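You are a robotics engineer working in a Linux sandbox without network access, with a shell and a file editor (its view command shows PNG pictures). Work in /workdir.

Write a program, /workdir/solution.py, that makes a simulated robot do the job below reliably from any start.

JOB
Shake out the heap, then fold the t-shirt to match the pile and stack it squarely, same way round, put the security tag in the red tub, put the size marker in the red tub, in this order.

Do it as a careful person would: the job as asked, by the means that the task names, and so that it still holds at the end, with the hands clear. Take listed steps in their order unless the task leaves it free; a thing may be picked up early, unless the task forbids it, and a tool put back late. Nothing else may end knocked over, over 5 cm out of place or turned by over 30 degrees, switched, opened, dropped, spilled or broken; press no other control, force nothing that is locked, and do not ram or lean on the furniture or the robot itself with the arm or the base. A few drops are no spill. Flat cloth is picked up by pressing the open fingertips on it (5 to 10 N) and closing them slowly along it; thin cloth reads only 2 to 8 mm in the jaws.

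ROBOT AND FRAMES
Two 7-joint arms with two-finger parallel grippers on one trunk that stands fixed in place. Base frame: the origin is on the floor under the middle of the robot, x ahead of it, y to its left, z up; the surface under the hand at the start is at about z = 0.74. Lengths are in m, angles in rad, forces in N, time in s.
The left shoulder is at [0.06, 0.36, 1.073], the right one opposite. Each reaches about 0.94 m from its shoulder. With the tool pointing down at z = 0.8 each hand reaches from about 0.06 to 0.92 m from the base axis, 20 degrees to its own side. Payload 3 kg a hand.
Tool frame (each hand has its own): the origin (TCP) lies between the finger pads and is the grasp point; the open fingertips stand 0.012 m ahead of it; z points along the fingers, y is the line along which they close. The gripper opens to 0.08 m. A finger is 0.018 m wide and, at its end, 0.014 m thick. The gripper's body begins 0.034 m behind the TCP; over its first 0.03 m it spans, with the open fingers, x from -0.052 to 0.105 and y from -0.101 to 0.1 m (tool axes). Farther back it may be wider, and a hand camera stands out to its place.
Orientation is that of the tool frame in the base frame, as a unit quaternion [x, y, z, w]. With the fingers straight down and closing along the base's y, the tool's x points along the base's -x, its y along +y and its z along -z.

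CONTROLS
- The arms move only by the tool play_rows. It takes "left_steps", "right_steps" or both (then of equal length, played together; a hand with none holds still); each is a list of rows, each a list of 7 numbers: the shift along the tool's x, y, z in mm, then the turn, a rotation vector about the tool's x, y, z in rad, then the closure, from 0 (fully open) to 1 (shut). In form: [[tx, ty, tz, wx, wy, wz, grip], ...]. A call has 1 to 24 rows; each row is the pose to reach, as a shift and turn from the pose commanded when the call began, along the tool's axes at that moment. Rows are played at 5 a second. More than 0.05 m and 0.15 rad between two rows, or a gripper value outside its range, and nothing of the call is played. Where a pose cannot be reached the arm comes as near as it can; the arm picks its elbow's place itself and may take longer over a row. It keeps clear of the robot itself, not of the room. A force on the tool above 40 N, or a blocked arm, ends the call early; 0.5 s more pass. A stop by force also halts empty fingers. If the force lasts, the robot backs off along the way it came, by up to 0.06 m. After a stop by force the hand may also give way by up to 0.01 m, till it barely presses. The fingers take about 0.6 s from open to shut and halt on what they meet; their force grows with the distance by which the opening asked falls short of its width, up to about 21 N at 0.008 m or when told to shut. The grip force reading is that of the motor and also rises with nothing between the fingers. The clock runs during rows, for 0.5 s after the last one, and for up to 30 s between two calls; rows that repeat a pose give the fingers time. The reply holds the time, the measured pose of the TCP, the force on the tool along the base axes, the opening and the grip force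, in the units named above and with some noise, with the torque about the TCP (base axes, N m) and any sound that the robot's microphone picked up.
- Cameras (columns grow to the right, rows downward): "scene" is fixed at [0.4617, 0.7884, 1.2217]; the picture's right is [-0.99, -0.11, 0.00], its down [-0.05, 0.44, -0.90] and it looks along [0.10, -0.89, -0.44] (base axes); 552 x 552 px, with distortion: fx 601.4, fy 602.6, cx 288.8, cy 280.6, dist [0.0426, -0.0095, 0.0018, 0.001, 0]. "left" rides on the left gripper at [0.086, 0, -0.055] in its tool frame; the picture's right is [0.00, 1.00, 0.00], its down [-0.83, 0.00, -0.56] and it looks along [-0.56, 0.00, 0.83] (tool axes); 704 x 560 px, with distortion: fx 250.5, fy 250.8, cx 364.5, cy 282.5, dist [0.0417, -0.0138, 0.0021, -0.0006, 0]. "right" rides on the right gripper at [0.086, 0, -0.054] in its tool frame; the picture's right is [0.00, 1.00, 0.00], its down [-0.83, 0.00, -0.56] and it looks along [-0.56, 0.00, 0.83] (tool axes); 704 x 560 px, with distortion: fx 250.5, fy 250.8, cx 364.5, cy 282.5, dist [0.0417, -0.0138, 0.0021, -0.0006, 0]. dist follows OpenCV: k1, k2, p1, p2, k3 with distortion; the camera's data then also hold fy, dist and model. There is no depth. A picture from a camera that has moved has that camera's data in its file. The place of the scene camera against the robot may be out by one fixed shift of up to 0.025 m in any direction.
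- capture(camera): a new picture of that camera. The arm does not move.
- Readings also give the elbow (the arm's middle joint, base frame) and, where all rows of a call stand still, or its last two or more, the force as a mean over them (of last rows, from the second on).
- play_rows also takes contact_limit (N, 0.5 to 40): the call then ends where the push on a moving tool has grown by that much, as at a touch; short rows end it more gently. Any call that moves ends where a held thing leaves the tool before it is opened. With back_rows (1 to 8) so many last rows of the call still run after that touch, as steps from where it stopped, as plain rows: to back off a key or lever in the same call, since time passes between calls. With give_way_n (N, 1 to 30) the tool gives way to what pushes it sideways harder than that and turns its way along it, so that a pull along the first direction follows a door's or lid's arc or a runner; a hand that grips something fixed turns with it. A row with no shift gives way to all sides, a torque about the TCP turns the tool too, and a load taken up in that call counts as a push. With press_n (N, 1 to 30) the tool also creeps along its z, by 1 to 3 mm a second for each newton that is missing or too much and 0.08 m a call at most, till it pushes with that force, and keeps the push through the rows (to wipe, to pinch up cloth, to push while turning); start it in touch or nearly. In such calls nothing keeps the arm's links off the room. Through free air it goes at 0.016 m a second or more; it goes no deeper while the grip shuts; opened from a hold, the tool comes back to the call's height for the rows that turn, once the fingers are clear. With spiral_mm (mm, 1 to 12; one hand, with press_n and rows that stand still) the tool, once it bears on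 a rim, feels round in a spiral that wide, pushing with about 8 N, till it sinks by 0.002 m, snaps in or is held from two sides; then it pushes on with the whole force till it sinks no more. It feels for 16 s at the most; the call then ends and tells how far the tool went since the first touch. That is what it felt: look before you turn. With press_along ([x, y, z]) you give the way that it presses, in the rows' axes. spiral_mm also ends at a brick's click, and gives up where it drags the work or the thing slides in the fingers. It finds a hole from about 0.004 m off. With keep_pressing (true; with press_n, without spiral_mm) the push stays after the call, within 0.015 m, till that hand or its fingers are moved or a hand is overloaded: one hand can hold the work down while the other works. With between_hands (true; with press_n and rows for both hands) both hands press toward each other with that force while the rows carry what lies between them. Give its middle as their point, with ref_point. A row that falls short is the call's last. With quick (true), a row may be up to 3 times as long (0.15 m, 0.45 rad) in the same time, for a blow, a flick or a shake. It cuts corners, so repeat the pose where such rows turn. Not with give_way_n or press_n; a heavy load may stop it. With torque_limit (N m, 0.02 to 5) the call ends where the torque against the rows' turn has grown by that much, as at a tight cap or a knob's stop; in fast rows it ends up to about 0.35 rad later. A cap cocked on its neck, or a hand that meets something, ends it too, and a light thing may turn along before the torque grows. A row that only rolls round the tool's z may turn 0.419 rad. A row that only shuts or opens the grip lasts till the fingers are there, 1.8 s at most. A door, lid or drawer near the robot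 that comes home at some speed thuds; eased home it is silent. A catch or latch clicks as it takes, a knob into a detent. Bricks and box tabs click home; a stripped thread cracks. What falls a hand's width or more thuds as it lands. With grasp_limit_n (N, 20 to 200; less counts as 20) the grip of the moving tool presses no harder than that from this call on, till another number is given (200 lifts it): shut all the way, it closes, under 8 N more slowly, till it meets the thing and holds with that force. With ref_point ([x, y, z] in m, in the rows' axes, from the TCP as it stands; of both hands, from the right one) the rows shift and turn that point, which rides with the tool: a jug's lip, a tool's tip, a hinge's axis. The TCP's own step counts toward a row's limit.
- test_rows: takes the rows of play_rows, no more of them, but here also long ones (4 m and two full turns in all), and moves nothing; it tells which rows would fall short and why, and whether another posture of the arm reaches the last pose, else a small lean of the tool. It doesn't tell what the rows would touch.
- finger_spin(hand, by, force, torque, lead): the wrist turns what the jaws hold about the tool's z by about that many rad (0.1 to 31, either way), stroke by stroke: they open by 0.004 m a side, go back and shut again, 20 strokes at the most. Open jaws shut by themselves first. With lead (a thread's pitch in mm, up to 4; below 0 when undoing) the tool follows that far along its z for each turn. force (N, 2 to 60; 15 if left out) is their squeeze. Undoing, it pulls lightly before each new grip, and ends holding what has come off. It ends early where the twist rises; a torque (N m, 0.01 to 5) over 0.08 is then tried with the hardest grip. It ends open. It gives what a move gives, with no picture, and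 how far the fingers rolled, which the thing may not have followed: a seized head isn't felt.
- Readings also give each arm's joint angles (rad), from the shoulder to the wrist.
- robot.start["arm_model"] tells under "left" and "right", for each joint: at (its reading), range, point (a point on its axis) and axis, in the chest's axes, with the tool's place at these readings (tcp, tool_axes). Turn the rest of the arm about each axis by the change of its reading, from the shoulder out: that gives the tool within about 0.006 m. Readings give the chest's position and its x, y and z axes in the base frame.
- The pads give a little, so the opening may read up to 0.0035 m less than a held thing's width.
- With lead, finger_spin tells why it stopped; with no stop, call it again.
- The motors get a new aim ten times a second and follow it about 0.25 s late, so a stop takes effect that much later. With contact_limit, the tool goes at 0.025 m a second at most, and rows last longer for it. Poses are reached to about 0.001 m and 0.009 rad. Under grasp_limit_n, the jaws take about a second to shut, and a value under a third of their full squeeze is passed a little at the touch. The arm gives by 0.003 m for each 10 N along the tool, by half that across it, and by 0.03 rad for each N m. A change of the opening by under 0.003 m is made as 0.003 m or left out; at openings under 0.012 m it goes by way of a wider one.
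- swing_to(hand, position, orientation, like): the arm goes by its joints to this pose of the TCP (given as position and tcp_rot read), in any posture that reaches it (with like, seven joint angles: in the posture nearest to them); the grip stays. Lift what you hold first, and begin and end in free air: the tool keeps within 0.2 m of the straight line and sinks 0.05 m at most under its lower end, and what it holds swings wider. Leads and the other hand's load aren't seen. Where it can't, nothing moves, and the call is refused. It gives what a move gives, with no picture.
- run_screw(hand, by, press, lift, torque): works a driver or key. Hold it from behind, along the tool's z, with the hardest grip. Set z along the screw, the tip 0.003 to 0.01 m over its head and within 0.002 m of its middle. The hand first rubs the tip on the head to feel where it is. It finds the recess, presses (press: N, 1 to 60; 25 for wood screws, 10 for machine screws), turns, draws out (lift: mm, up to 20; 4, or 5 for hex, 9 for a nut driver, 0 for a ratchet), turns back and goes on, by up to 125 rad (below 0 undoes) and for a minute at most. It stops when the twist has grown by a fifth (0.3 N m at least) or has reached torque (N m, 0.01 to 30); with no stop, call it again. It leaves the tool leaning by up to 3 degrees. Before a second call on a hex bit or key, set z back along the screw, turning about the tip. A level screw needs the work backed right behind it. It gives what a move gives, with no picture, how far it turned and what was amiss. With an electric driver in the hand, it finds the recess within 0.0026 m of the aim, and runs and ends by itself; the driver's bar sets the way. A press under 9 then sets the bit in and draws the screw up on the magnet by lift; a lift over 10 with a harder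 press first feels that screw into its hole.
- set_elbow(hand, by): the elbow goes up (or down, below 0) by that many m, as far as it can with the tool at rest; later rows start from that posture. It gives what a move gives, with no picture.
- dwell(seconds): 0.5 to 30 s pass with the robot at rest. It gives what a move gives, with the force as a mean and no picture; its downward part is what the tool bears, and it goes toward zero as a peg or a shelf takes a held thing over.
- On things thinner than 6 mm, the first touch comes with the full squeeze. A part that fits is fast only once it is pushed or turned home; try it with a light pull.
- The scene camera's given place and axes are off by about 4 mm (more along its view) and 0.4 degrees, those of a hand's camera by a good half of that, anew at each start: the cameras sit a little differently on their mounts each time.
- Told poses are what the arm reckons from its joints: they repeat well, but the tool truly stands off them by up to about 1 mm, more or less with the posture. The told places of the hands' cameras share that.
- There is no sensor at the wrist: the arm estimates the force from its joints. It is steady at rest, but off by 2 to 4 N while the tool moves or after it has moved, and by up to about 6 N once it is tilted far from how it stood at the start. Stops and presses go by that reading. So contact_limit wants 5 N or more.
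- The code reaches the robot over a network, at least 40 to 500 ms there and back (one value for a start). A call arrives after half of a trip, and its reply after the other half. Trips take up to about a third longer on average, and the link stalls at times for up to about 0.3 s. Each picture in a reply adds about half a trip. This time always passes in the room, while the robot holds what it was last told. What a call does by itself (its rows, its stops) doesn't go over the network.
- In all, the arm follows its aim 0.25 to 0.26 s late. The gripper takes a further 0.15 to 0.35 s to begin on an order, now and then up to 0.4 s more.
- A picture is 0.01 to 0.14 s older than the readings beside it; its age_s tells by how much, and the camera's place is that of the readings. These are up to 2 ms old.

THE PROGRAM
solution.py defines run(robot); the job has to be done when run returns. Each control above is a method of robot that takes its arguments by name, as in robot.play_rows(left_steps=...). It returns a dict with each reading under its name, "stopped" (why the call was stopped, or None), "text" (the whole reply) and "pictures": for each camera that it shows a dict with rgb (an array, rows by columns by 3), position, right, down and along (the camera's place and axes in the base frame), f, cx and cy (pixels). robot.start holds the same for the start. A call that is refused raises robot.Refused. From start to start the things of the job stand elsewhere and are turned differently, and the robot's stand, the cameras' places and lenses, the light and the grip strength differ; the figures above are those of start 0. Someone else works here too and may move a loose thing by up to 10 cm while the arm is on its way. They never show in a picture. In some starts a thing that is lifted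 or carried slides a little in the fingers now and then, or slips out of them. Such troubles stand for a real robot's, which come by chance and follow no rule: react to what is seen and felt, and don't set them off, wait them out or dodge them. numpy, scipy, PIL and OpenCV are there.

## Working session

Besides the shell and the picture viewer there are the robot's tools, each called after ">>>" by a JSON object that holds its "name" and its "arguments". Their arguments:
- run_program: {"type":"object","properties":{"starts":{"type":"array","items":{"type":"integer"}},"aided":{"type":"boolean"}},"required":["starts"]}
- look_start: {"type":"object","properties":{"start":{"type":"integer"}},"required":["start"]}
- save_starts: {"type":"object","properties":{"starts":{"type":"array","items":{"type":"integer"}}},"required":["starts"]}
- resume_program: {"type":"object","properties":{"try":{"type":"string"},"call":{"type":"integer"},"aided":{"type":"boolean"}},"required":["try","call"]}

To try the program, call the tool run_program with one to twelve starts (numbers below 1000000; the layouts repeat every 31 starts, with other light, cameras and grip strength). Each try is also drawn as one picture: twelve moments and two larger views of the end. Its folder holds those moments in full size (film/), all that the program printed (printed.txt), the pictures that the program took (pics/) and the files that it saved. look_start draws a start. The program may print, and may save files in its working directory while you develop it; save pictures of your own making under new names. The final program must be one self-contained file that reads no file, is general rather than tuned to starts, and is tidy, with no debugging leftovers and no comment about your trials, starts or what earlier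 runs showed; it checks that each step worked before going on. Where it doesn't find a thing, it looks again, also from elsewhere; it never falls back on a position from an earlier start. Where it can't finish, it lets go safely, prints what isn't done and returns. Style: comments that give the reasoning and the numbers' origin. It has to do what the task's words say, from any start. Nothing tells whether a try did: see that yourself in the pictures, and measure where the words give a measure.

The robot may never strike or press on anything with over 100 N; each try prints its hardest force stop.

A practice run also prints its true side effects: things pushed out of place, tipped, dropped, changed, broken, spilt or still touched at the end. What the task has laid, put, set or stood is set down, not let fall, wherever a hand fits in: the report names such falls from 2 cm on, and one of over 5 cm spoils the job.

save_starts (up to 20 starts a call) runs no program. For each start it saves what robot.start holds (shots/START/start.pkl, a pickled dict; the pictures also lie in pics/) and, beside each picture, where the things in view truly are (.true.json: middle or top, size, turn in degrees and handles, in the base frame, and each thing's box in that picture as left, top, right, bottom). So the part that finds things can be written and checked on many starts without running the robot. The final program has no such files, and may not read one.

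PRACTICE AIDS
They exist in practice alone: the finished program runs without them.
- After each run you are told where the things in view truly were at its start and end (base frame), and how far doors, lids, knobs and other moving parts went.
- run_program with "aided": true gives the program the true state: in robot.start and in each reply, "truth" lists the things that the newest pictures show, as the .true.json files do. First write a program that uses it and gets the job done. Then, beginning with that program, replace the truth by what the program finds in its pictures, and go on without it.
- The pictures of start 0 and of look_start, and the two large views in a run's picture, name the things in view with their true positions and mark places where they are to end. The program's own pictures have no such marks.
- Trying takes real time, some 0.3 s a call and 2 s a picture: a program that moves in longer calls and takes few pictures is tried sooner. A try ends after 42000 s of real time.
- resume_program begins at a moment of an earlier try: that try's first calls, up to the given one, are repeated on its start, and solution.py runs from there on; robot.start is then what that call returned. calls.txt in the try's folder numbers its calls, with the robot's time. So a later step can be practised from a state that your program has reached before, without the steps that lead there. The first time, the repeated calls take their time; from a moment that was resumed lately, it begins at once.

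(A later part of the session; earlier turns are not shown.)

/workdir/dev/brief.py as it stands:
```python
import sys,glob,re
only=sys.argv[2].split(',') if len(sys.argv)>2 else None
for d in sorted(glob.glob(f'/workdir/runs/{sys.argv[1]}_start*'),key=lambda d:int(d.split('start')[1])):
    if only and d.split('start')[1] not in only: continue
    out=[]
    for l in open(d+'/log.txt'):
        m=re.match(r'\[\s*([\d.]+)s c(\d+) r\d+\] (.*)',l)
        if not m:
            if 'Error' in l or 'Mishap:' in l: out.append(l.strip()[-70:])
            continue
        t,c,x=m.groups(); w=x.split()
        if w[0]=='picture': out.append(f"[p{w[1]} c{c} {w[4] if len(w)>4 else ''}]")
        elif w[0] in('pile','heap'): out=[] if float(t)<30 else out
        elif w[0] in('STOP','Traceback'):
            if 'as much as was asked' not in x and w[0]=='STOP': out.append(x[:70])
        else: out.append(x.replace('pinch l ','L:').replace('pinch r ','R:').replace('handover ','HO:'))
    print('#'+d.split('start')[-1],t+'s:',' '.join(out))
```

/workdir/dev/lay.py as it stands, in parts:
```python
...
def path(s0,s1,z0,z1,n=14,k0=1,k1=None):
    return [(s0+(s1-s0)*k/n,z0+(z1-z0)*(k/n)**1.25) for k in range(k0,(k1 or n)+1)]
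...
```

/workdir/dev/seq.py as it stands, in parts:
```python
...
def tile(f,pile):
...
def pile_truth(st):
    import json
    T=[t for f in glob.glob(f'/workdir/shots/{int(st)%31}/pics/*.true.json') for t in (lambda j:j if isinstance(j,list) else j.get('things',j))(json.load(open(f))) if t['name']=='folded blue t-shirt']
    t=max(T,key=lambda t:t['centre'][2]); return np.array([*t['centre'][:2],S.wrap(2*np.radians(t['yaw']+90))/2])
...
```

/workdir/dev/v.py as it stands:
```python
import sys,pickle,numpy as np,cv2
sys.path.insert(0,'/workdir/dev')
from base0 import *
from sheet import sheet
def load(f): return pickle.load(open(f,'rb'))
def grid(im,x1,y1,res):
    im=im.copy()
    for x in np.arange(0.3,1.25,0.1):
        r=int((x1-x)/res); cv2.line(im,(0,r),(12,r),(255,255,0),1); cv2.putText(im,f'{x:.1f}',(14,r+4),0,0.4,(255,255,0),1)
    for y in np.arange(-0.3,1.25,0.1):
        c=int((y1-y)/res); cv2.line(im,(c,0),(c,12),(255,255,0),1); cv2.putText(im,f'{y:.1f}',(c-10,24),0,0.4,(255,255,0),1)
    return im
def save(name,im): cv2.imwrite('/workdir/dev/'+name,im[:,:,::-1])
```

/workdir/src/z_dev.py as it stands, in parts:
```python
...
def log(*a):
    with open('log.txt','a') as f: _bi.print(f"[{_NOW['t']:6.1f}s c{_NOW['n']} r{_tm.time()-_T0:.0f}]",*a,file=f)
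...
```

>>> {"name": "run_program", "arguments": {"starts": [0,4,11,5,26,1,9,23,3,14,24,7], "aided": true}}

```text
start 0: the program ran to its end; ended at 293 s after 111 calls; force stops 0; side effects: none; picture: runs/034_start0/film.png
truly, at the start (base frame, m): blue t-shirt middle [0.651, 0.368, 0.77], its own corners (two of the hem, then the upper outer ends) [[0.722, 0.376, 0.742], [0.666, 0.369, 0.741], [0.615, 0.469, 0.741], [0.711, 0.292, 0.741]], the middle of its top edge [0.564, 0.394, 0.744], 20% lying open; security tag middle [0.487, -0.124, 0.749], turned 162.0 degrees; red tub top [0.598, -0.119, 0.743], turned -91.0 degrees; size marker middle [0.468, -0.172, 0.75], turned -82.0 degrees; lint sheet pack middle [0.615, -0.499, 0.807], turned -86.0 degrees; rim block pack middle [0.545, -0.499, 0.802], turned -85.0 degrees; display hook middle [0.735, -0.44, 0.807], turned -90.0 degrees; lint sheet pack middle [0.545, -0.582, 0.807], turned -85.0 degrees; display hook middle [0.735, -0.5, 0.807], turned -90.0 degrees; rim block pack middle [0.615, -0.582, 0.802], turned -94.0 degrees; display hook middle [0.735, -0.56, 0.807], turned -90.0 degrees; red tub middle [0.598, -0.119, 0.762], turned -91.0 degrees; folded blue t-shirt middle [0.577, 0.088, 0.771], turned -82.0 degrees; folded blue t-shirt middle [0.589, 0.098, 0.75], turned -84.0 degrees
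truly, at the end (base frame, m): blue t-shirt middle [0.5, 0.075, 0.763], its own corners (two of the hem, then the upper outer ends) [[0.707, 0.071, 0.78], [0.632, 0.103, 0.816], [0.394, 0.077, 0.703], [0.403, 0.067, 0.711]], the middle of its top edge [0.42, 0.049, 0.644], 38% lying open; security tag middle [0.487, -0.124, 0.749], turned 162.0 degrees; red tub top [0.598, -0.119, 0.743], turned -91.0 degrees; size marker middle [0.468, -0.172, 0.75], turned -82.0 degrees; rim block pack middle [0.545, -0.499, 0.802], turned -85.0 degrees; red tub middle [0.598, -0.119, 0.762], turned -91.0 degrees; lint sheet pack middle [0.615, -0.499, 0.807], turned -86.0 degrees; lint sheet pack middle [0.545, -0.582, 0.807], turned -85.0 degrees; rim block pack middle [0.615, -0.582, 0.802], turned -94.0 degrees; display hook middle [0.735, -0.44, 0.807], turned -90.0 degrees

start 4: the program ran to its end; ended at 116 s after 44 calls; force stops 0; side effects: tee is still touched; picture: runs/034_start4/film.png
truly, at the start (base frame, m): blue t-shirt middle [0.668, 0.493, 0.77], its own corners (two of the hem, then the upper outer ends) [[0.598, 0.485, 0.742], [0.653, 0.491, 0.741], [0.705, 0.391, 0.741], [0.609, 0.568, 0.741]], the middle of its top edge [0.755, 0.466, 0.744], 20% lying open; security tag middle [0.517, -0.007, 0.751], turned -64.0 degrees; red tub top [0.577, -0.137, 0.743], turned -158.0 degrees; size marker middle [0.467, 0.004, 0.75], turned -133.0 degrees; folded blue t-shirt middle [0.567, 0.143, 0.771], turned -88.0 degrees; folded blue t-shirt middle [0.577, 0.148, 0.75], turned -90.0 degrees; red tub middle [0.577, -0.137, 0.762], turned -158.0 degrees; rim block pack middle [0.545, -0.399, 0.802], turned -85.0 degrees; lint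 sheet pack middle [0.615, -0.399, 0.807], turned -86.0 degrees; lint sheet pack middle [0.545, -0.482, 0.807], turned -85.0 degrees; display hook middle [0.735, -0.34, 0.807], turned -90.0 degrees; rim block pack middle [0.615, -0.482, 0.802], turned -94.0 degrees; clothes basket middle [0.865, 0.026, 0.765], turned -90.0 degrees; display hook middle [0.735, -0.4, 0.807], turned -90.0 degrees
truly, at the end (base frame, m): blue t-shirt middle [0.664, 0.401, 0.751], its own corners (two of the hem, then the upper outer ends) [[0.703, 0.473, 0.745], [0.834, 0.554, 0.744], [0.523, 0.566, 0.741], [0.733, 0.226, 0.762]], the middle of its top edge [0.534, 0.333, 0.742], 58% lying open; security tag middle [0.517, -0.007, 0.751], turned -64.0 degrees; red tub top [0.577, -0.137, 0.743], turned -158.0 degrees; size marker middle [0.467, 0.004, 0.75], turned -133.0 degrees; folded blue t-shirt middle [0.577, 0.148, 0.75], turned -90.0 degrees; folded blue t-shirt middle [0.567, 0.143, 0.771], turned -88.0 degrees; rim block pack middle [0.545, -0.399, 0.802], turned -85.0 degrees; lint sheet pack middle [0.615, -0.399, 0.807], turned -86.0 degrees; lint sheet pack middle [0.545, -0.482, 0.807], turned -85.0 degrees; red tub middle [0.577, -0.137, 0.762], turned -158.0 degrees; rim block pack middle [0.615, -0.482, 0.802], turned -94.0 degrees; display hook middle [0.735, -0.34, 0.807], turned -90.0 degrees; display hook middle [0.735, -0.4, 0.807], turned -90.0 degrees; display hook middle [0.735, -0.46, 0.807], turned -90.0 degrees
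EXC 
    ~~~~~~~~~~~~~^^
  File "solution.py", line 643, in open_out
    T_cap()  #dev
    ~~~~~^^
  File "solution.py", line 961, in T_cap
    if _NOW['t']>CAP: raise RuntimeError('cap')
                      ^^^^^^^^^^^^^^^^^^^^^^^^^
RuntimeError: cap

start 11: the program ran to its end; ended at 268 s after 125 calls; force stops 0; side effects: none; picture: runs/034_start11/film.png
truly, at the start (base frame, m): blue t-shirt middle [0.669, 0.393, 0.77], its own corners (two of the hem, then the upper outer ends) [[0.598, 0.385, 0.742], [0.653, 0.391, 0.741], [0.705, 0.291, 0.741], [0.609, 0.468, 0.741]], the middle of its top edge [0.756, 0.366, 0.744], 20% lying open; security tag middle [0.519, -0.183, 0.749], turned 98.0 degrees; red tub top [0.652, -0.127, 0.743], turned -102.0 degrees; size marker middle [0.54, -0.104, 0.75], turned 45.0 degrees; folded blue t-shirt middle [0.579, 0.122, 0.771], turned -82.0 degrees; rim block pack middle [0.545, -0.499, 0.802], turned -85.0 degrees; folded blue t-shirt middle [0.59, 0.132, 0.75], turned -85.0 degrees; lint sheet pack middle [0.615, -0.499, 0.807], turned -86.0 degrees; lint sheet pack middle [0.545, -0.582, 0.807], turned -86.0 degrees; display hook middle [0.735, -0.44, 0.807], turned -90.0 degrees; red tub middle [0.652, -0.127, 0.762], turned -102.0 degrees; rim block pack middle [0.615, -0.582, 0.802], turned -94.0 degrees; display hook middle [0.735, -0.5, 0.807], turned -90.0 degrees; display hook middle [0.735, -0.56, 0.807], turned -90.0 degrees
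truly, at the end (base frame, m): blue t-shirt middle [0.508, 0.472, 0.755], its own corners (two of the hem, then the upper outer ends) [[0.46, 0.487, 0.804], [0.435, 0.475, 0.791], [0.518, 0.492, 0.748], [0.494, 0.44, 0.75]], the middle of its top edge [0.439, 0.505, 0.741], 23% lying open; security tag middle [0.519, -0.183, 0.749], turned 98.0 degrees; red tub top [0.652, -0.127, 0.743], turned -102.0 degrees; size marker middle [0.54, -0.104, 0.75], turned 45.0 degrees; rim block pack middle [0.545, -0.499, 0.802], turned -85.0 degrees; lint sheet pack middle [0.615, -0.499, 0.807], turned -86.0 degrees; red tub middle [0.652, -0.127, 0.762], turned -102.0 degrees; lint sheet pack middle [0.545, -0.582, 0.807], turned -86.0 degrees; rim block pack middle [0.615, -0.582, 0.802], turned -94.0 degrees; display hook middle [0.735, -0.44, 0.807], turned -90.0 degrees

start 5: the program ran to its end; ended at 268 s after 122 calls; force stops 0; side effects: none; picture: runs/034_start5/film.png
truly, at the start (base frame, m): blue t-shirt middle [0.669, 0.393, 0.77], its own corners (two of the hem, then the upper outer ends) [[0.598, 0.385, 0.742], [0.653, 0.391, 0.741], [0.705, 0.291, 0.741], [0.609, 0.468, 0.741]], the middle of its top edge [0.756, 0.366, 0.744], 20% lying open; security tag middle [0.492, -0.201, 0.749], turned 15.0 degrees; red tub top [0.634, -0.145, 0.743], turned -100.0 degrees; size marker middle [0.466, -0.094, 0.75], turned 159.0 degrees; folded blue t-shirt middle [0.583, 0.071, 0.771], turned -95.0 degrees; folded blue t-shirt middle [0.593, 0.069, 0.75], turned -97.0 degrees; rim block pack middle [0.545, -0.499, 0.802], turned -85.0 degrees; red tub middle [0.634, -0.145, 0.762], turned -100.0 degrees; lint sheet pack middle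 [0.615, -0.499, 0.807], turned -86.0 degrees; display hook middle [0.735, -0.44, 0.807], turned -90.0 degrees; lint sheet pack middle [0.545, -0.582, 0.807], turned -86.0 degrees; rim block pack middle [0.615, -0.582, 0.802], turned -94.0 degrees; display hook middle [0.735, -0.5, 0.807], turned -90.0 degrees; clothes basket middle [0.877, -0.038, 0.765], turned -86.0 degrees; display hook middle [0.735, -0.56, 0.807], turned -90.0 degrees
truly, at the end (base frame, m): blue t-shirt middle [0.547, 0.086, 0.786], its own corners (two of the hem, then the upper outer ends) [[0.696, 0.054, 0.783], [0.63, 0.115, 0.813], [0.409, 0.117, 0.745], [0.464, 0.125, 0.763]], the middle of its top edge [0.411, 0.114, 0.735], 37% lying open; security tag middle [0.492, -0.201, 0.749], turned 15.0 degrees; red tub top [0.634, -0.145, 0.743], turned -100.0 degrees; size marker middle [0.466, -0.094, 0.75], turned 159.0 degrees; rim block pack middle [0.545, -0.499, 0.802], turned -85.0 degrees; red tub middle [0.634, -0.145, 0.762], turned -100.0 degrees; lint sheet pack middle [0.615, -0.499, 0.807], turned -86.0 degrees; lint sheet pack middle [0.545, -0.582, 0.807], turned -86.0 degrees; display hook middle [0.735, -0.44, 0.807], turned -90.0 degrees; rim block pack middle [0.615, -0.582, 0.802], turned -94.0 degrees

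start 26: the program ran to its end; ended at 193 s after 91 calls; force stops 0; side effects: tee is still touched; picture: runs/034_start26/film.png
truly, at the start (base frame, m): blue t-shirt middle [0.668, 0.393, 0.77], its own corners (two of the hem, then the upper outer ends) [[0.598, 0.385, 0.742], [0.653, 0.391, 0.741], [0.705, 0.291, 0.741], [0.609, 0.468, 0.741]], the middle of its top edge [0.755, 0.366, 0.744], 20% lying open; security tag middle [0.52, -0.115, 0.749], turned 163.0 degrees; red tub top [0.647, -0.145, 0.743], turned -93.0 degrees; size marker middle [0.513, -0.182, 0.75], turned -146.0 degrees; folded blue t-shirt middle [0.58, 0.041, 0.771], turned -89.0 degrees; folded blue t-shirt middle [0.59, 0.045, 0.75], turned -91.0 degrees; rim block pack middle [0.545, -0.499, 0.802], turned -85.0 degrees; lint sheet pack middle [0.615, -0.499, 0.807], turned -86.0 degrees; red tub middle [0.647, -0.145, 0.762], turned -93.0 degrees; lint sheet pack middle [0.545, -0.582, 0.807], turned -85.0 degrees; display hook middle [0.735, -0.44, 0.807], turned -90.0 degrees; clothes basket middle [0.876, 0.006, 0.765], turned -97.0 degrees; rim block pack middle [0.615, -0.582, 0.802], turned -94.0 degrees; display hook middle [0.735, -0.5, 0.807], turned -90.0 degrees
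truly, at the end (base frame, m): blue t-shirt middle [0.642, 0.463, 0.749], its own corners (two of the hem, then the upper outer ends) [[0.854, 0.433, 0.755], [0.842, 0.416, 0.756], [0.542, 0.509, 0.754], [0.497, 0.458, 0.755]], the middle of its top edge [0.454, 0.513, 0.743], 47% lying open; security tag middle [0.52, -0.115, 0.749], turned 163.0 degrees; red tub top [0.647, -0.145, 0.743], turned -93.0 degrees; size marker middle [0.513, -0.182, 0.75], turned -146.0 degrees; rim block pack middle [0.545, -0.499, 0.802], turned -85.0 degrees; lint sheet pack middle [0.615, -0.499, 0.807], turned -86.0 degrees; red tub middle [0.647, -0.145, 0.762], turned -93.0 degrees; lint sheet pack middle [0.545, -0.582, 0.807], turned -85.0 degrees; rim block pack middle [0.615, -0.582, 0.802], turned -94.0 degrees; display hook middle [0.735, -0.44, 0.807], turned -90.0 degrees; clothes basket middle [0.876, 0.006, 0.765], turned -97.0 degrees; folded blue t-shirt middle [0.58, 0.041, 0.771], turned -89.0 degrees

start 1: the program ran to its end; ended at 281 s after 119 calls; force stops 0; side effects: none; picture: runs/034_start1/film.png
truly, at the start (base frame, m): blue t-shirt middle [0.668, 0.393, 0.77], its own corners (two of the hem, then the upper outer ends) [[0.598, 0.385, 0.742], [0.653, 0.391, 0.741], [0.705, 0.291, 0.741], [0.609, 0.468, 0.741]], the middle of its top edge [0.755, 0.366, 0.744], 20% lying open; security tag middle [0.482, -0.1, 0.749], turned -159.0 degrees; red tub top [0.653, -0.163, 0.743], turned -90.0 degrees; size marker middle [0.545, -0.14, 0.75], turned 71.0 degrees; folded blue t-shirt middle [0.571, 0.076, 0.771], turned -96.0 degrees; folded blue t-shirt middle [0.581, 0.074, 0.75], turned -98.0 degrees; rim block pack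 middle [0.545, -0.499, 0.802], turned -85.0 degrees; lint sheet pack middle [0.615, -0.499, 0.807], turned -86.0 degrees; red tub middle [0.653, -0.163, 0.762], turned -90.0 degrees; lint sheet pack middle [0.545, -0.582, 0.807], turned -85.0 degrees; display hook middle [0.735, -0.44, 0.807], turned -90.0 degrees; rim block pack middle [0.615, -0.582, 0.802], turned -94.0 degrees; display hook middle [0.735, -0.5, 0.807], turned -90.0 degrees
truly, at the end (base frame, m): blue t-shirt middle [0.544, 0.122, 0.787], its own corners (two of the hem, then the upper outer ends) [[0.628, 0.048, 0.823], [0.674, -0.01, 0.795], [0.426, 0.166, 0.754], [0.423, 0.145, 0.775]], the middle of its top edge [0.456, 0.245, 0.744], 36% lying open; security tag middle [0.482, -0.1, 0.749], turned -159.0 degrees; red tub top [0.653, -0.163, 0.743], turned -90.0 degrees; size marker middle [0.545, -0.14, 0.75], turned 71.0 degrees; rim block pack middle [0.545, -0.499, 0.802], turned -85.0 degrees; lint sheet pack middle [0.615, -0.499, 0.807], turned -86.0 degrees; red tub middle [0.653, -0.163, 0.762], turned -90.0 degrees; lint sheet pack middle [0.545, -0.582, 0.807], turned -85.0 degrees; rim block pack middle [0.615, -0.582, 0.802], turned -94.0 degrees; display hook middle [0.735, -0.44, 0.807], turned -90.0 degrees

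start 9: the program ran to its end; ended at 129 s after 55 calls; force stops 0; side effects: tee is still touched; picture: runs/034_start9/film.png
truly, at the start (base frame, m): blue t-shirt middle [0.669, 0.493, 0.77], its own corners (two of the hem, then the upper outer ends) [[0.598, 0.485, 0.742], [0.653, 0.491, 0.741], [0.705, 0.391, 0.741], [0.609, 0.568, 0.741]], the middle of its top edge [0.756, 0.466, 0.744], 20% lying open; security tag middle [0.509, -0.034, 0.749], turned 153.0 degrees; red tub top [0.636, -0.013, 0.743], turned -88.0 degrees; size marker middle [0.552, -0.113, 0.75], turned -162.0 degrees; lint sheet pack middle [0.615, -0.399, 0.807], turned -86.0 degrees; folded blue t-shirt middle [0.578, 0.186, 0.771], turned -84.0 degrees; rim block pack middle [0.545, -0.399, 0.802], turned -85.0 degrees; display hook middle [0.735, -0.34, 0.807], turned -90.0 degrees; display hook middle [0.735, -0.4, 0.807], turned -90.0 degrees; folded blue t-shirt middle [0.59, 0.195, 0.75], turned -87.0 degrees; rim block pack middle [0.615, -0.482, 0.802], turned -94.0 degrees; lint sheet pack middle [0.545, -0.482, 0.807], turned -86.0 degrees; display hook middle [0.735, -0.46, 0.807], turned -90.0 degrees; red tub middle [0.636, -0.013, 0.762], turned -88.0 degrees; clothes basket middle [0.877, 0.115, 0.765], turned -91.0 degrees
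truly, at the end (base frame, m): blue t-shirt middle [0.691, 0.425, 0.754], its own corners (two of the hem, then the upper outer ends) [[0.661, 0.496, 0.742], [0.842, 0.623, 0.745], [0.578, 0.61, 0.744], [0.711, 0.204, 0.786]], the middle of its top edge [0.548, 0.374, 0.742], 58% lying open; security tag middle [0.509, -0.034, 0.749], turned 153.0 degrees; red tub top [0.636, -0.013, 0.743], turned -88.0 degrees; size marker middle [0.552, -0.113, 0.75], turned -162.0 degrees; folded blue t-shirt middle [0.59, 0.195, 0.75], turned -87.0 degrees; folded blue t-shirt middle [0.578, 0.186, 0.771], turned -84.0 degrees; rim block pack middle [0.545, -0.399, 0.802], turned -85.0 degrees; lint sheet pack middle [0.615, -0.399, 0.807], turned -86.0 degrees; lint sheet pack middle [0.545, -0.482, 0.807], turned -86.0 degrees; rim block pack middle [0.615, -0.482, 0.802], turned -94.0 degrees; display hook middle [0.735, -0.34, 0.807], turned -90.0 degrees; display hook middle [0.735, -0.4, 0.807], turned -90.0 degrees; red tub middle [0.636, -0.013, 0.762], turned -88.0 degrees; display hook middle [0.735, -0.46, 0.807], turned -90.0 degrees; clothes basket middle [0.877, 0.115, 0.765], turned -91.0 degrees
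EXC 
    ~~~~~~~~~~~~~^^
  File "solution.py", line 643, in open_out
    T_cap()  #dev
    ~~~~~^^
  File "solution.py", line 961, in T_cap
    if _NOW['t']>CAP: raise RuntimeError('cap')
                      ^^^^^^^^^^^^^^^^^^^^^^^^^
RuntimeError: cap

start 23: the program ran to its end; ended at 168 s after 74 calls; force stops 0; side effects: tee is still touched; picture: runs/034_start23/film.png
truly, at the start (base frame, m): blue t-shirt middle [0.719, 0.293, 0.77], its own corners (two of the hem, then the upper outer ends) [[0.648, 0.285, 0.742], [0.703, 0.291, 0.741], [0.755, 0.191, 0.741], [0.659, 0.368, 0.741]], the middle of its top edge [0.805, 0.266, 0.744], 20% lying open; security tag middle [0.529, -0.294, 0.749], turned -143.0 degrees; red tub top [0.641, -0.194, 0.743], turned -96.0 degrees; size marker middle [0.531, -0.234, 0.75], turned 10.0 degrees; folded blue t-shirt middle [0.617, 0.004, 0.771], turned -94.0 degrees; folded blue t-shirt middle [0.627, 0.003, 0.75], turned -97.0 degrees; red tub middle [0.641, -0.194, 0.762], turned -96.0 degrees; rim block pack middle [0.595, -0.599, 0.802], turned -85.0 degrees; lint sheet pack middle [0.665, -0.599, 0.807], turned -86.0 degrees
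truly, at the end (base frame, m): blue t-shirt middle [0.65, 0.324, 0.75], its own corners (two of the hem, then the upper outer ends) [[0.676, 0.539, 0.742], [0.828, 0.475, 0.742], [0.605, 0.33, 0.756], [0.484, 0.318, 0.754]], the middle of its top edge [0.626, 0.151, 0.774], 52% lying open; security tag middle [0.529, -0.294, 0.749], turned -143.0 degrees; red tub top [0.641, -0.194, 0.743], turned -96.0 degrees; size marker middle [0.531, -0.234, 0.75], turned 10.0 degrees; folded blue t-shirt middle [0.627, 0.003, 0.75], turned -97.0 degrees; folded blue t-shirt middle [0.617, 0.004, 0.771], turned -94.0 degrees; red tub middle [0.641, -0.194, 0.762], turned -96.0 degrees; rim block pack middle [0.595, -0.599, 0.802], turned -85.0 degrees
EXC 
    ~~~~~~~~~~~~~^^
  File "solution.py", line 643, in open_out
    T_cap()  #dev
    ~~~~~^^
  File "solution.py", line 961, in T_cap
    if _NOW['t']>CAP: raise RuntimeError('cap')
                      ^^^^^^^^^^^^^^^^^^^^^^^^^
RuntimeError: cap

start 3: the program ran to its end; ended at 214 s after 103 calls; force stops 0; side effects: tee is still touched; picture: runs/034_start3/film.png
truly, at the start (base frame, m): blue t-shirt middle [0.669, 0.493, 0.77], its own corners (two of the hem, then the upper outer ends) [[0.598, 0.485, 0.742], [0.653, 0.491, 0.741], [0.705, 0.391, 0.741], [0.609, 0.568, 0.741]], the middle of its top edge [0.756, 0.466, 0.744], 20% lying open; security tag middle [0.533, -0.047, 0.749], turned 75.0 degrees; red tub top [0.65, -0.057, 0.743], turned -85.0 degrees; size marker middle [0.549, -0.12, 0.75], turned -116.0 degrees; folded blue t-shirt middle [0.576, 0.174, 0.771], turned -79.0 degrees; folded blue t-shirt middle [0.587, 0.186, 0.75], turned -82.0 degrees; rim block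 pack middle [0.545, -0.399, 0.802], turned -85.0 degrees; lint sheet pack middle [0.615, -0.399, 0.807], turned -86.0 degrees; lint sheet pack middle [0.545, -0.482, 0.807], turned -86.0 degrees; red tub middle [0.65, -0.057, 0.762], turned -85.0 degrees; rim block pack middle [0.615, -0.482, 0.802], turned -94.0 degrees; display hook middle [0.735, -0.34, 0.807], turned -90.0 degrees; display hook middle [0.735, -0.4, 0.807], turned -90.0 degrees
truly, at the end (base frame, m): blue t-shirt middle [0.527, 0.466, 0.758], its own corners (two of the hem, then the upper outer ends) [[0.442, 0.448, 0.783], [0.415, 0.539, 0.741], [0.505, 0.43, 0.756], [0.517, 0.518, 0.746]], the middle of its top edge [0.432, 0.485, 0.742], 26% lying open; security tag middle [0.533, -0.047, 0.749], turned 75.0 degrees; red tub top [0.65, -0.057, 0.743], turned -85.0 degrees; size marker middle [0.549, -0.12, 0.75], turned -116.0 degrees; folded blue t-shirt middle [0.587, 0.186, 0.75], turned -82.0 degrees; folded blue t-shirt middle [0.576, 0.174, 0.771], turned -79.0 degrees

start 14: the program ran to its end; ended at 250 s after 111 calls; force stops 0; side effects: tee is still touched; picture: runs/034_start14/film.png
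truly, at the start (base frame, m): blue t-shirt middle [0.669, 0.293, 0.77], its own corners (two of the hem, then the upper outer ends) [[0.598, 0.285, 0.742], [0.653, 0.291, 0.741], [0.705, 0.191, 0.741], [0.609, 0.368, 0.741]], the middle of its top edge [0.755, 0.266, 0.744], 20% lying open; security tag middle [0.482, -0.199, 0.749], turned 93.0 degrees; red tub top [0.655, -0.247, 0.743], turned -81.0 degrees; size marker middle [0.552, -0.274, 0.75], turned 7.0 degrees; rim block pack middle [0.545, -0.599, 0.802], turned -85.0 degrees; lint sheet pack middle [0.615, -0.599, 0.807], turned -86.0 degrees; folded blue t-shirt middle [0.582, -0.05, 0.771], turned -85.0 degrees; folded blue t-shirt middle [0.594, -0.042, 0.75], turned -87.0 degrees; red tub middle [0.655, -0.247, 0.762], turned -81.0 degrees; display hook middle [0.735, -0.54, 0.807], turned -90.0 degrees; lint sheet pack middle [0.545, -0.682, 0.807], turned -85.0 degrees; rim block pack middle [0.615, -0.682, 0.802], turned -94.0 degrees; display hook middle [0.735, -0.6, 0.807], turned -90.0 degrees; display hook middle [0.735, -0.66, 0.807], turned -90.0 degrees; clothes basket middle [0.885, -0.124, 0.765], turned -83.0 degrees
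truly, at the end (base frame, m): blue t-shirt middle [0.548, 0.453, 0.752], its own corners (two of the hem, then the upper outer ends) [[0.432, 0.503, 0.747], [0.636, 0.312, 0.742], [0.489, 0.496, 0.748], [0.476, 0.435, 0.751]], the middle of its top edge [0.421, 0.517, 0.743], 34% lying open; security tag middle [0.482, -0.199, 0.749], turned 93.0 degrees; red tub top [0.655, -0.247, 0.743], turned -81.0 degrees; size marker middle [0.552, -0.274, 0.75], turned 7.0 degrees

start 24: the program ran to its end; ended at 122 s after 55 calls; force stops 0; side effects: tee is still touched; picture: runs/034_start24/film.png
truly, at the start (base frame, m): blue t-shirt middle [0.651, 0.468, 0.77], its own corners (two of the hem, then the upper outer ends) [[0.722, 0.476, 0.742], [0.666, 0.469, 0.741], [0.615, 0.569, 0.741], [0.711, 0.392, 0.741]], the middle of its top edge [0.564, 0.494, 0.744], 20% lying open; security tag middle [0.507, -0.062, 0.751], turned -78.0 degrees; red tub top [0.636, -0.082, 0.743], turned -176.0 degrees; size marker middle [0.46, -0.043, 0.75], turned -134.0 degrees; rim block pack middle [0.545, -0.399, 0.802], turned -85.0 degrees; lint sheet pack middle [0.615, -0.399, 0.807], turned -86.0 degrees; folded blue t-shirt middle [0.562, 0.152, 0.771], turned -92.0 degrees; red tub middle [0.636, -0.082, 0.762], turned -176.0 degrees; folded blue t-shirt middle [0.572, 0.153, 0.75], turned -95.0 degrees; lint sheet pack middle [0.545, -0.482, 0.807], turned -85.0 degrees; display hook middle [0.735, -0.34, 0.807], turned -90.0 degrees; rim block pack middle [0.615, -0.482, 0.802], turned -94.0 degrees; display hook middle [0.735, -0.4, 0.807], turned -90.0 degrees; display hook middle [0.735, -0.46, 0.807], turned -90.0 degrees
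truly, at the end (base frame, m): blue t-shirt middle [0.668, 0.382, 0.752], its own corners (two of the hem, then the upper outer ends) [[0.642, 0.623, 0.749], [0.746, 0.531, 0.745], [0.637, 0.346, 0.745], [0.482, 0.337, 0.744]], the middle of its top edge [0.652, 0.201, 0.806], 61% lying open; security tag middle [0.507, -0.062, 0.751], turned -78.0 degrees; red tub top [0.636, -0.082, 0.743], turned -176.0 degrees; size marker middle [0.46, -0.043, 0.75], turned -134.0 degrees; folded blue t-shirt middle [0.572, 0.153, 0.75], turned -95.0 degrees; folded blue t-shirt middle [0.562, 0.152, 0.771], turned -92.0 degrees; rim block pack middle [0.545, -0.399, 0.802], turned -85.0 degrees; lint sheet pack middle [0.615, -0.399, 0.807], turned -86.0 degrees; lint sheet pack middle [0.545, -0.482, 0.807], turned -85.0 degrees; rim block pack middle [0.615, -0.482, 0.802], turned -94.0 degrees; red tub middle [0.636, -0.082, 0.762], turned -176.0 degrees; display hook middle [0.735, -0.34, 0.807], turned -90.0 degrees; display hook middle [0.735, -0.4, 0.807], turned -90.0 degrees; display hook middle [0.735, -0.46, 0.807], turned -90.0 degrees
EXC 
    ~~~~~~~~~~~~~^^
  File "solution.py", line 643, in open_out
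    T_cap()  #dev
    ~~~~~^^
  File "solution.py", line 961, in T_cap
    if _NOW['t']>CAP: raise RuntimeError('cap')
                      ^^^^^^^^^^^^^^^^^^^^^^^^^
RuntimeError: cap

start 7: the program ran to its end; ended at 296 s after 129 calls; force stops 0; side effects: none; picture: runs/034_start7/film.png
truly, at the start (base frame, m): blue t-shirt middle [0.651, 0.318, 0.77], its own corners (two of the hem, then the upper outer ends) [[0.722, 0.326, 0.742], [0.666, 0.319, 0.741], [0.615, 0.419, 0.741], [0.711, 0.242, 0.741]], the middle of its top edge [0.564, 0.344, 0.744], 20% lying open; security tag middle [0.465, -0.202, 0.749], turned -98.0 degrees; red tub top [0.581, -0.146, 0.743], turned -92.0 degrees; size marker middle [0.5, -0.256, 0.75], turned -177.0 degrees; folded blue t-shirt middle [0.571, 0.037, 0.771], turned -82.0 degrees; folded blue t-shirt middle [0.583, 0.047, 0.75], turned -85.0 degrees; red tub middle [0.581, -0.146, 0.762], turned -92.0 degrees; rim block pack middle [0.545, -0.549, 0.802], turned -85.0 degrees; lint sheet pack middle [0.615, -0.549, 0.807], turned -86.0 degrees; display hook middle [0.735, -0.49, 0.807], turned -90.0 degrees; lint sheet pack middle [0.545, -0.632, 0.807], turned -85.0 degrees; display hook middle [0.735, -0.55, 0.807], turned -90.0 degrees; rim block pack middle [0.615, -0.632, 0.802], turned -94.0 degrees; display hook middle [0.735, -0.61, 0.807], turned -90.0 degrees
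truly, at the end (base frame, m): blue t-shirt middle [0.488, 0.038, 0.752], its own corners (two of the hem, then the upper outer ends) [[0.657, 0.014, 0.806], [0.535, 0.14, 0.805], [0.388, 0.017, 0.677], [0.407, 0.007, 0.685]], the middle of its top edge [0.416, 0.047, 0.62], 37% lying open; security tag middle [0.465, -0.202, 0.749], turned -98.0 degrees; red tub top [0.581, -0.146, 0.743], turned -92.0 degrees; size marker middle [0.5, -0.256, 0.75], turned -177.0 degrees; red tub middle [0.581, -0.146, 0.762], turned -92.0 degrees; rim block pack middle [0.545, -0.549, 0.802], turned -85.0 degrees; lint sheet pack middle [0.615, -0.549, 0.807], turned -86.0 degrees; folded blue t-shirt middle [0.571, 0.037, 0.771], turned -82.0 degrees; lint sheet pack middle [0.545, -0.632, 0.807], turned -85.0 degrees
```

```bash
cd /workdir; python3 dev/brief.py 034 | sed 's/: .*\] fit/: fit/; s/\[p[0-9]* c[0-9]* [0-9.]*\] //g; s/hang {[^}]*}//; s/end {.*top_z/top_z/; s/shoulder -\?1 [0-9.]* \[[^]]*\] //g' | cut -c1-800
```

```text
#0 292.2s: fit 0.038 [0.443 0.542] -0.32 area 0.144 seams 0.091 0.081 h0-left neck [0.446 0.556] L:s3:0 g2.4 profile 1 0.146 [104, 101, 95, 94, 98, 99] L:s2:2 g3.7 corner [ 0.05  -0.152] L:h1:1 g3.4 profile -1 0.124 [64, 76, 92, 101, 105, 107] strip 0.02 w [183, 190, 193, 197] hem -0.008 0.013 V 0 L:h1:1/h0:6 g7.5 packet 0.074 -0.4 0.195 0.203 [0.435 0.485] [0.495 0.612] stroke [0.53 0.52] [ 0.   -0.06] 0.3 packet 0.073 -0.13 0.197 0.204 [0.445 0.404] [0.469 0.542] R:h0:4/h1:7/s2:7 g4.8 L:n:5/h1:6/s3:7 g2.0  top_z': 0.832}
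#1 280.2s: fit 0.055 [0.43  0.518] -0.3 area 0.13 seams 0.013 0.055 h0-right neck [0.42  0.528] L:s2:2 g2.0 corner [0.071 0.149] L:h1:0 g3.9 profile 1 0.148 [77, 92, 108, 123, 128, 118] L:s3:3 g4.8 corner [ 0.087 -0.16 ] L:h0:1 g3.9 profile -1 0.119 [69, 66, 74, 74, 74, 72] strip 0.017 w [141, 174, 188, 193] hem 0.012 -0.006 V 1 L:h0:2/h1:2 g7.0 packet 0.086 -0.28 0.211 0.199 [0.424 0.451] [0.489 0.578] stroke [0.52 0.5 ] [ 0.02 -0.04] 0.18 packet 0.08 -0.13 0.211 0.199 [0.439 0.405] [0.489 0.54 ] R:h1:2/h0:6 g5.6 L:n:5 g4.5  top_z': 0.835}
#3 213.5s: fit 0.03 [0.449 0.539] -0.35 area 0.144 seams 0.076 0.054 h0-left neck [0.442 0.534] L:s3:1 g3.0 profile 1 0.153 [87, 91, 95, 96, 101, 102] L:s2:1 g2.2 corner [ 0.052 -0.153] L:h1:1 g2.2 profile -1 0.16 [81, 86, 91, 94, 97, 98] strip 0.007 w [172, 184, 186, 191] hem -0.004 0.004 V 2 L:h1:2/h0:6 g3.3 packet 0.025 -0.34 0.228 0.193 [0.452 0.465] [0.473 0.606] stroke [0.54 0.51] [-0.02 -0.05] 0.24 packet 0.027 -0.13 0.226 0.194 [0.45  0.411] [0.44  0.554] R:h0:3/n:6/s2:7 g5.2 L:h1:3/n:7 g3.3 STOP stopped in row 7 (right hand): the arm was blocked (hand on somet MISHAP stopped in row 7 (right hand): the arm was blocked (hand on something outside); the commanded pose is now the measured one
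#4 115.6s: L:s3:0 g3.4 HO:g6.5 L:h1:5 g2.7 taut 0.32 0.413  wide area 0.083 depths 0.22 0.1 hem 0.079 L:n:5 g2.0 if _NOW['t']>CAP: raise RuntimeError('cap') RuntimeError: cap
#5 267.6s: fit 0.052 [0.414 0.496] -0.22 area 0.147 seams 0.107 0.067 h0-left neck [0.411 0.493] L:s3:1 g2.2 profile 1 0.154 [99, 98, 96, 95, 101, 104] L:s2:1 g1.9 corner [ 0.025 -0.151] L:h1:0 g1.8 profile -1 0.167 [79, 84, 86, 96, 95, 98] strip 0.021 w [175, 182, 190, 195] hem 0.008 0.01 V 0 L:h1:1/h0:6 g4.6 packet 0.07 -0.22 0.201 0.201 [0.419 0.421] [0.438 0.56 ] stroke [0.48 0.48] [ 0.02 -0.02] 0.12 packet 0.082 -0.25 0.202 0.2 [0.431 0.411] [0.451 0.551] R:s2:6/h0:6/h1:7 g7.6 L:h1:7/n:7/s3:7 g5.0  top_z': 0.835}
#7 295.0s: fit 0.05 [0.443 0.526] -0.32 area 0.134 seams 0.073 0.055 h0-left neck [0.446 0.542] L:s3:1 g2.0 corner [0.055 0.145] L:h0:4 g1.7 profile 1 0.142 [91, 99, 103, 113, 119, 120] L:s2:3 g4.0 corner [ 0.098 -0.138] L:h1:2 g2.6 profile -1 0.131 [83, 85, 81, 78, 75, 70] strip 0.017 w [171, 187, 187, 188] hem 0.006 0.002 V 2 L:h1:2/h0:3 g0.0 L:h1:1/h0:2 g4.6 packet 0.037 -0.31 0.222 0.207 [0.451 0.424] [0.517 0.55 ] stroke [0.56 0.46] [-0.01 -0.01] 0.21 packet 0.037 -0.25 0.224 0.208 [0.448 0.418] [0.501 0.549] stroke [0.55 0.46] [-0.01 -0.01] 0.15 packet 0.036 -0.16 0.225 0.207 [0.446 0.402] [0.489 0.536] R:h0:3 g4.0 L:n:4 g3.0  top_z': 0.815}
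#9 129.4s: L:s3:0 g3.5 HO:g6.7 L:s2:1/h1:5 g4.1 taut 0.33 0.416  wide area 0.05 depths 0.07 0.18 hem 0.04 L:h1:2 g2.9 taut 0.35 0.415  wide area 0.074 depths 0.19 0.22 hem 0.045 L:n:4 g2.0 if _NOW['t']>CAP: raise RuntimeError('cap') RuntimeError: cap
#11 267.9s: fit 0.044 [0.424 0.521] -0.27 area 0.142 seams 0.01 0.061 h0-right neck [0.419 0.534] L:s2:2 g1.8 corner [0.037 0.148] L:h1:0 g2.4 profile 1 0.142 [83, 93, 97, 106, 111, 112] L:s3:4 g3.2 corner [ 0.052 -0.147] L:h0:1 g2.4 profile -1 0.123 [80, 80, 78, 79, 80, 79] strip 0.013 w [155, 176, 188, 191] hem -0.002 -0.008 V 0 L:h0:0/h1:1 g6.6 packet 0.071 -0.22 0.191 0.196 [0.416 0.43 ] [0.449 0.566] stroke [0.48 0.49] [ 0.03 -0.03] 0.12 packet 0.089 -0.25 0.189 0.196 [0.425 0.421] [0.461 0.556] stroke [0.49 0.48] [ 0.02 -0.02] 0.15 packet 0.092 -0.25 0.189 0.196 [0.427 0.42 ] [0.463 0.556] stroke [0.49 0.48] [ 0.01 -0.02] 0.15 packet 0.093 -0.25 0.189 0.196 [0.427 0.42 ] [0.463 0.556] stroke [0.49 0.48] [ 0.01 -0.02] 0.15 packet 0.092 -0.25 0.189 0.196 [0.427 0.42 ] [0.461 0.556] str
#14 249.8s: fit 0.047 [0.425 0.503] -0.2 area 0.144 seams 0.018 0.062 h0-right neck [0.422 0.518] L:s2:1 g1.4 corner [0.012 0.152] L:h1:1 g1.8 profile 1 0.144 [99, 106, 109, 112, 112, 114] L:s3:3 g4.2 corner [ 0.046 -0.148] L:h0:1 g2.4 profile -1 0.127 [71, 72, 76, 79, 80, 81] strip 0.022 w [165, 184, 192, 193] hem -0.008 -0.008 V 2 L:h0:0/h1:2 g1.8 packet 0.234 -0.31 0.308 0.221 [0.433 0.42 ] [0.447 0.562] R:s3:5/h0:7 g2.8 L:n:4/h0:6 g0.0 L:n:5/h0:6/s2:7 g0.0 MISHAP the left shoulder could not be pinched
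#23 167.8s: L:s3:0/h0:7 g3.1 HO:g4.3 L:h1:4 g2.8 taut 0.32 0.416  wide area 0.097 depths 0.23 0.11 hem 0.07 L:n:5 g3.8 HO:g3.7 L:h0:0/h1:1 g3.5 taut 0.23 0.377 stop wide area 0.07 depths 0.18 0.15 hem 0.112 L:s3:1 g2.8 if _NOW['t']>CAP: raise RuntimeError('cap') RuntimeError: cap
#24 122.4s: L:n:2 g2.6 HO:g3.8 L:h0:1/h1:5 g2.9 taut 0.32 0.418  wide area 0.07 depths 0.13 0.16 hem 0.119 L:h1:1 g2.2 taut 0.31 0.418  wide area 0.085 depths 0.22 0.18 hem 0.162 L:s3:1 g3.6 if _NOW['t']>CAP: raise RuntimeError('cap') RuntimeError: cap
#26 193.2s: fit 0.038 [0.439 0.524] -0.25 area 0.141 seams 0.013 0.067 h0-right neck [0.433 0.535] L:s2:2 g2.0 corner [0.041 0.134] L:h1:0 g2.7 profile 1 0.144 [66, 84, 101, 116, 122, 125] L:s3:4 g4.4 corner [ 0.072 -0.166] L:h0:1 g3.4 MISHAP the left hand fell short
```

```bash
cd /workdir; python3 - <<'E'
import glob
for s in (0,1,3,5,7,11,14,26):
    L=open(f'/workdir/runs/034_start{s}/log.txt').read().split('\n')
    print(s,[ (l.split('picture ')[1].split()[0] if 'picture' in l else l[l.index(']')+2:].split()[0]) for l in L if l and ']' in l and any(k in l for k in ('picture','strip','packet','hang','pile'))][-22:])
E
```

```text
0 ['3', '4', '5', '6', '7', '8', '9', '10', '11', '12', 'strip', '13', '14', 'pile', '15', 'packet', '16', 'packet', '17', 'hang', '18', '19']
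1 ['4', '5', '6', '7', '8', '9', '10', '11', '12', '13', 'strip', '14', '15', 'pile', '16', 'packet', '17', 'packet', '18', 'hang', '19', '20']
3 ['1', '2', 'pile', '3', '4', '5', '6', '7', '8', '9', '10', '11', '12', '13', 'strip', '14', '15', 'pile', '16', 'packet', '17', 'packet']
5 ['4', '5', '6', '7', '8', '9', '10', '11', '12', '13', 'strip', '14', '15', 'pile', '16', 'packet', '17', 'packet', '18', 'hang', '19', '20']
7 ['7', '8', '9', '10', '11', '12', '13', '14', 'strip', '15', '16', 'pile', '17', 'packet', '18', 'packet', '19', 'packet', '20', 'hang', '21', '22']
11 ['9', '10', '11', '12', '13', '14', '15', 'strip', '16', '17', 'pile', '18', 'packet', '19', 'packet', '20', 'packet', '21', 'packet', '22', 'packet', '23']
14 ['1', '2', 'pile', '3', '4', '5', '6', '7', '8', '9', '10', '11', '12', '13', '14', 'strip', '15', '16', 'pile', '17', 'packet']
26 ['1', '2', 'pile', '3', '4', '5', '6', '7', '8', '9', '10', '11', '12', '13', '14']
```

```bash
cd /workdir && python3 dev/seq.py 6 034:0:11,12,15 034:5:12,13,16 034:11:14,15,18 034:1:12,13,16 034:3:12,13,16 034:7:13,14,18 034:14:13,14 034:26:12,13 >/dev/null; python3 - <<'E'
import sys; sys.path.insert(0,'/workdir/dev')
from seq import *
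ims=[]
for st,ps in ((0,(12,13,16)),(5,(13,14,17)),(11,(15,16,19)),(1,(13,14,17)),(3,(13,14,17)),(7,(14,15,19)),(14,(14,15,17)),(26,(12,13,14))):
    ims+=[tile(f'/workdir/runs/034_start{st}/p{p:02d}_left.pkl',pile_truth(st)) for p in ps]
save('o.png',np.vstack([np.hstack(ims[k:k+6]) for k in range(0,len(ims),6)]))
E
```

```text
(no output)
```

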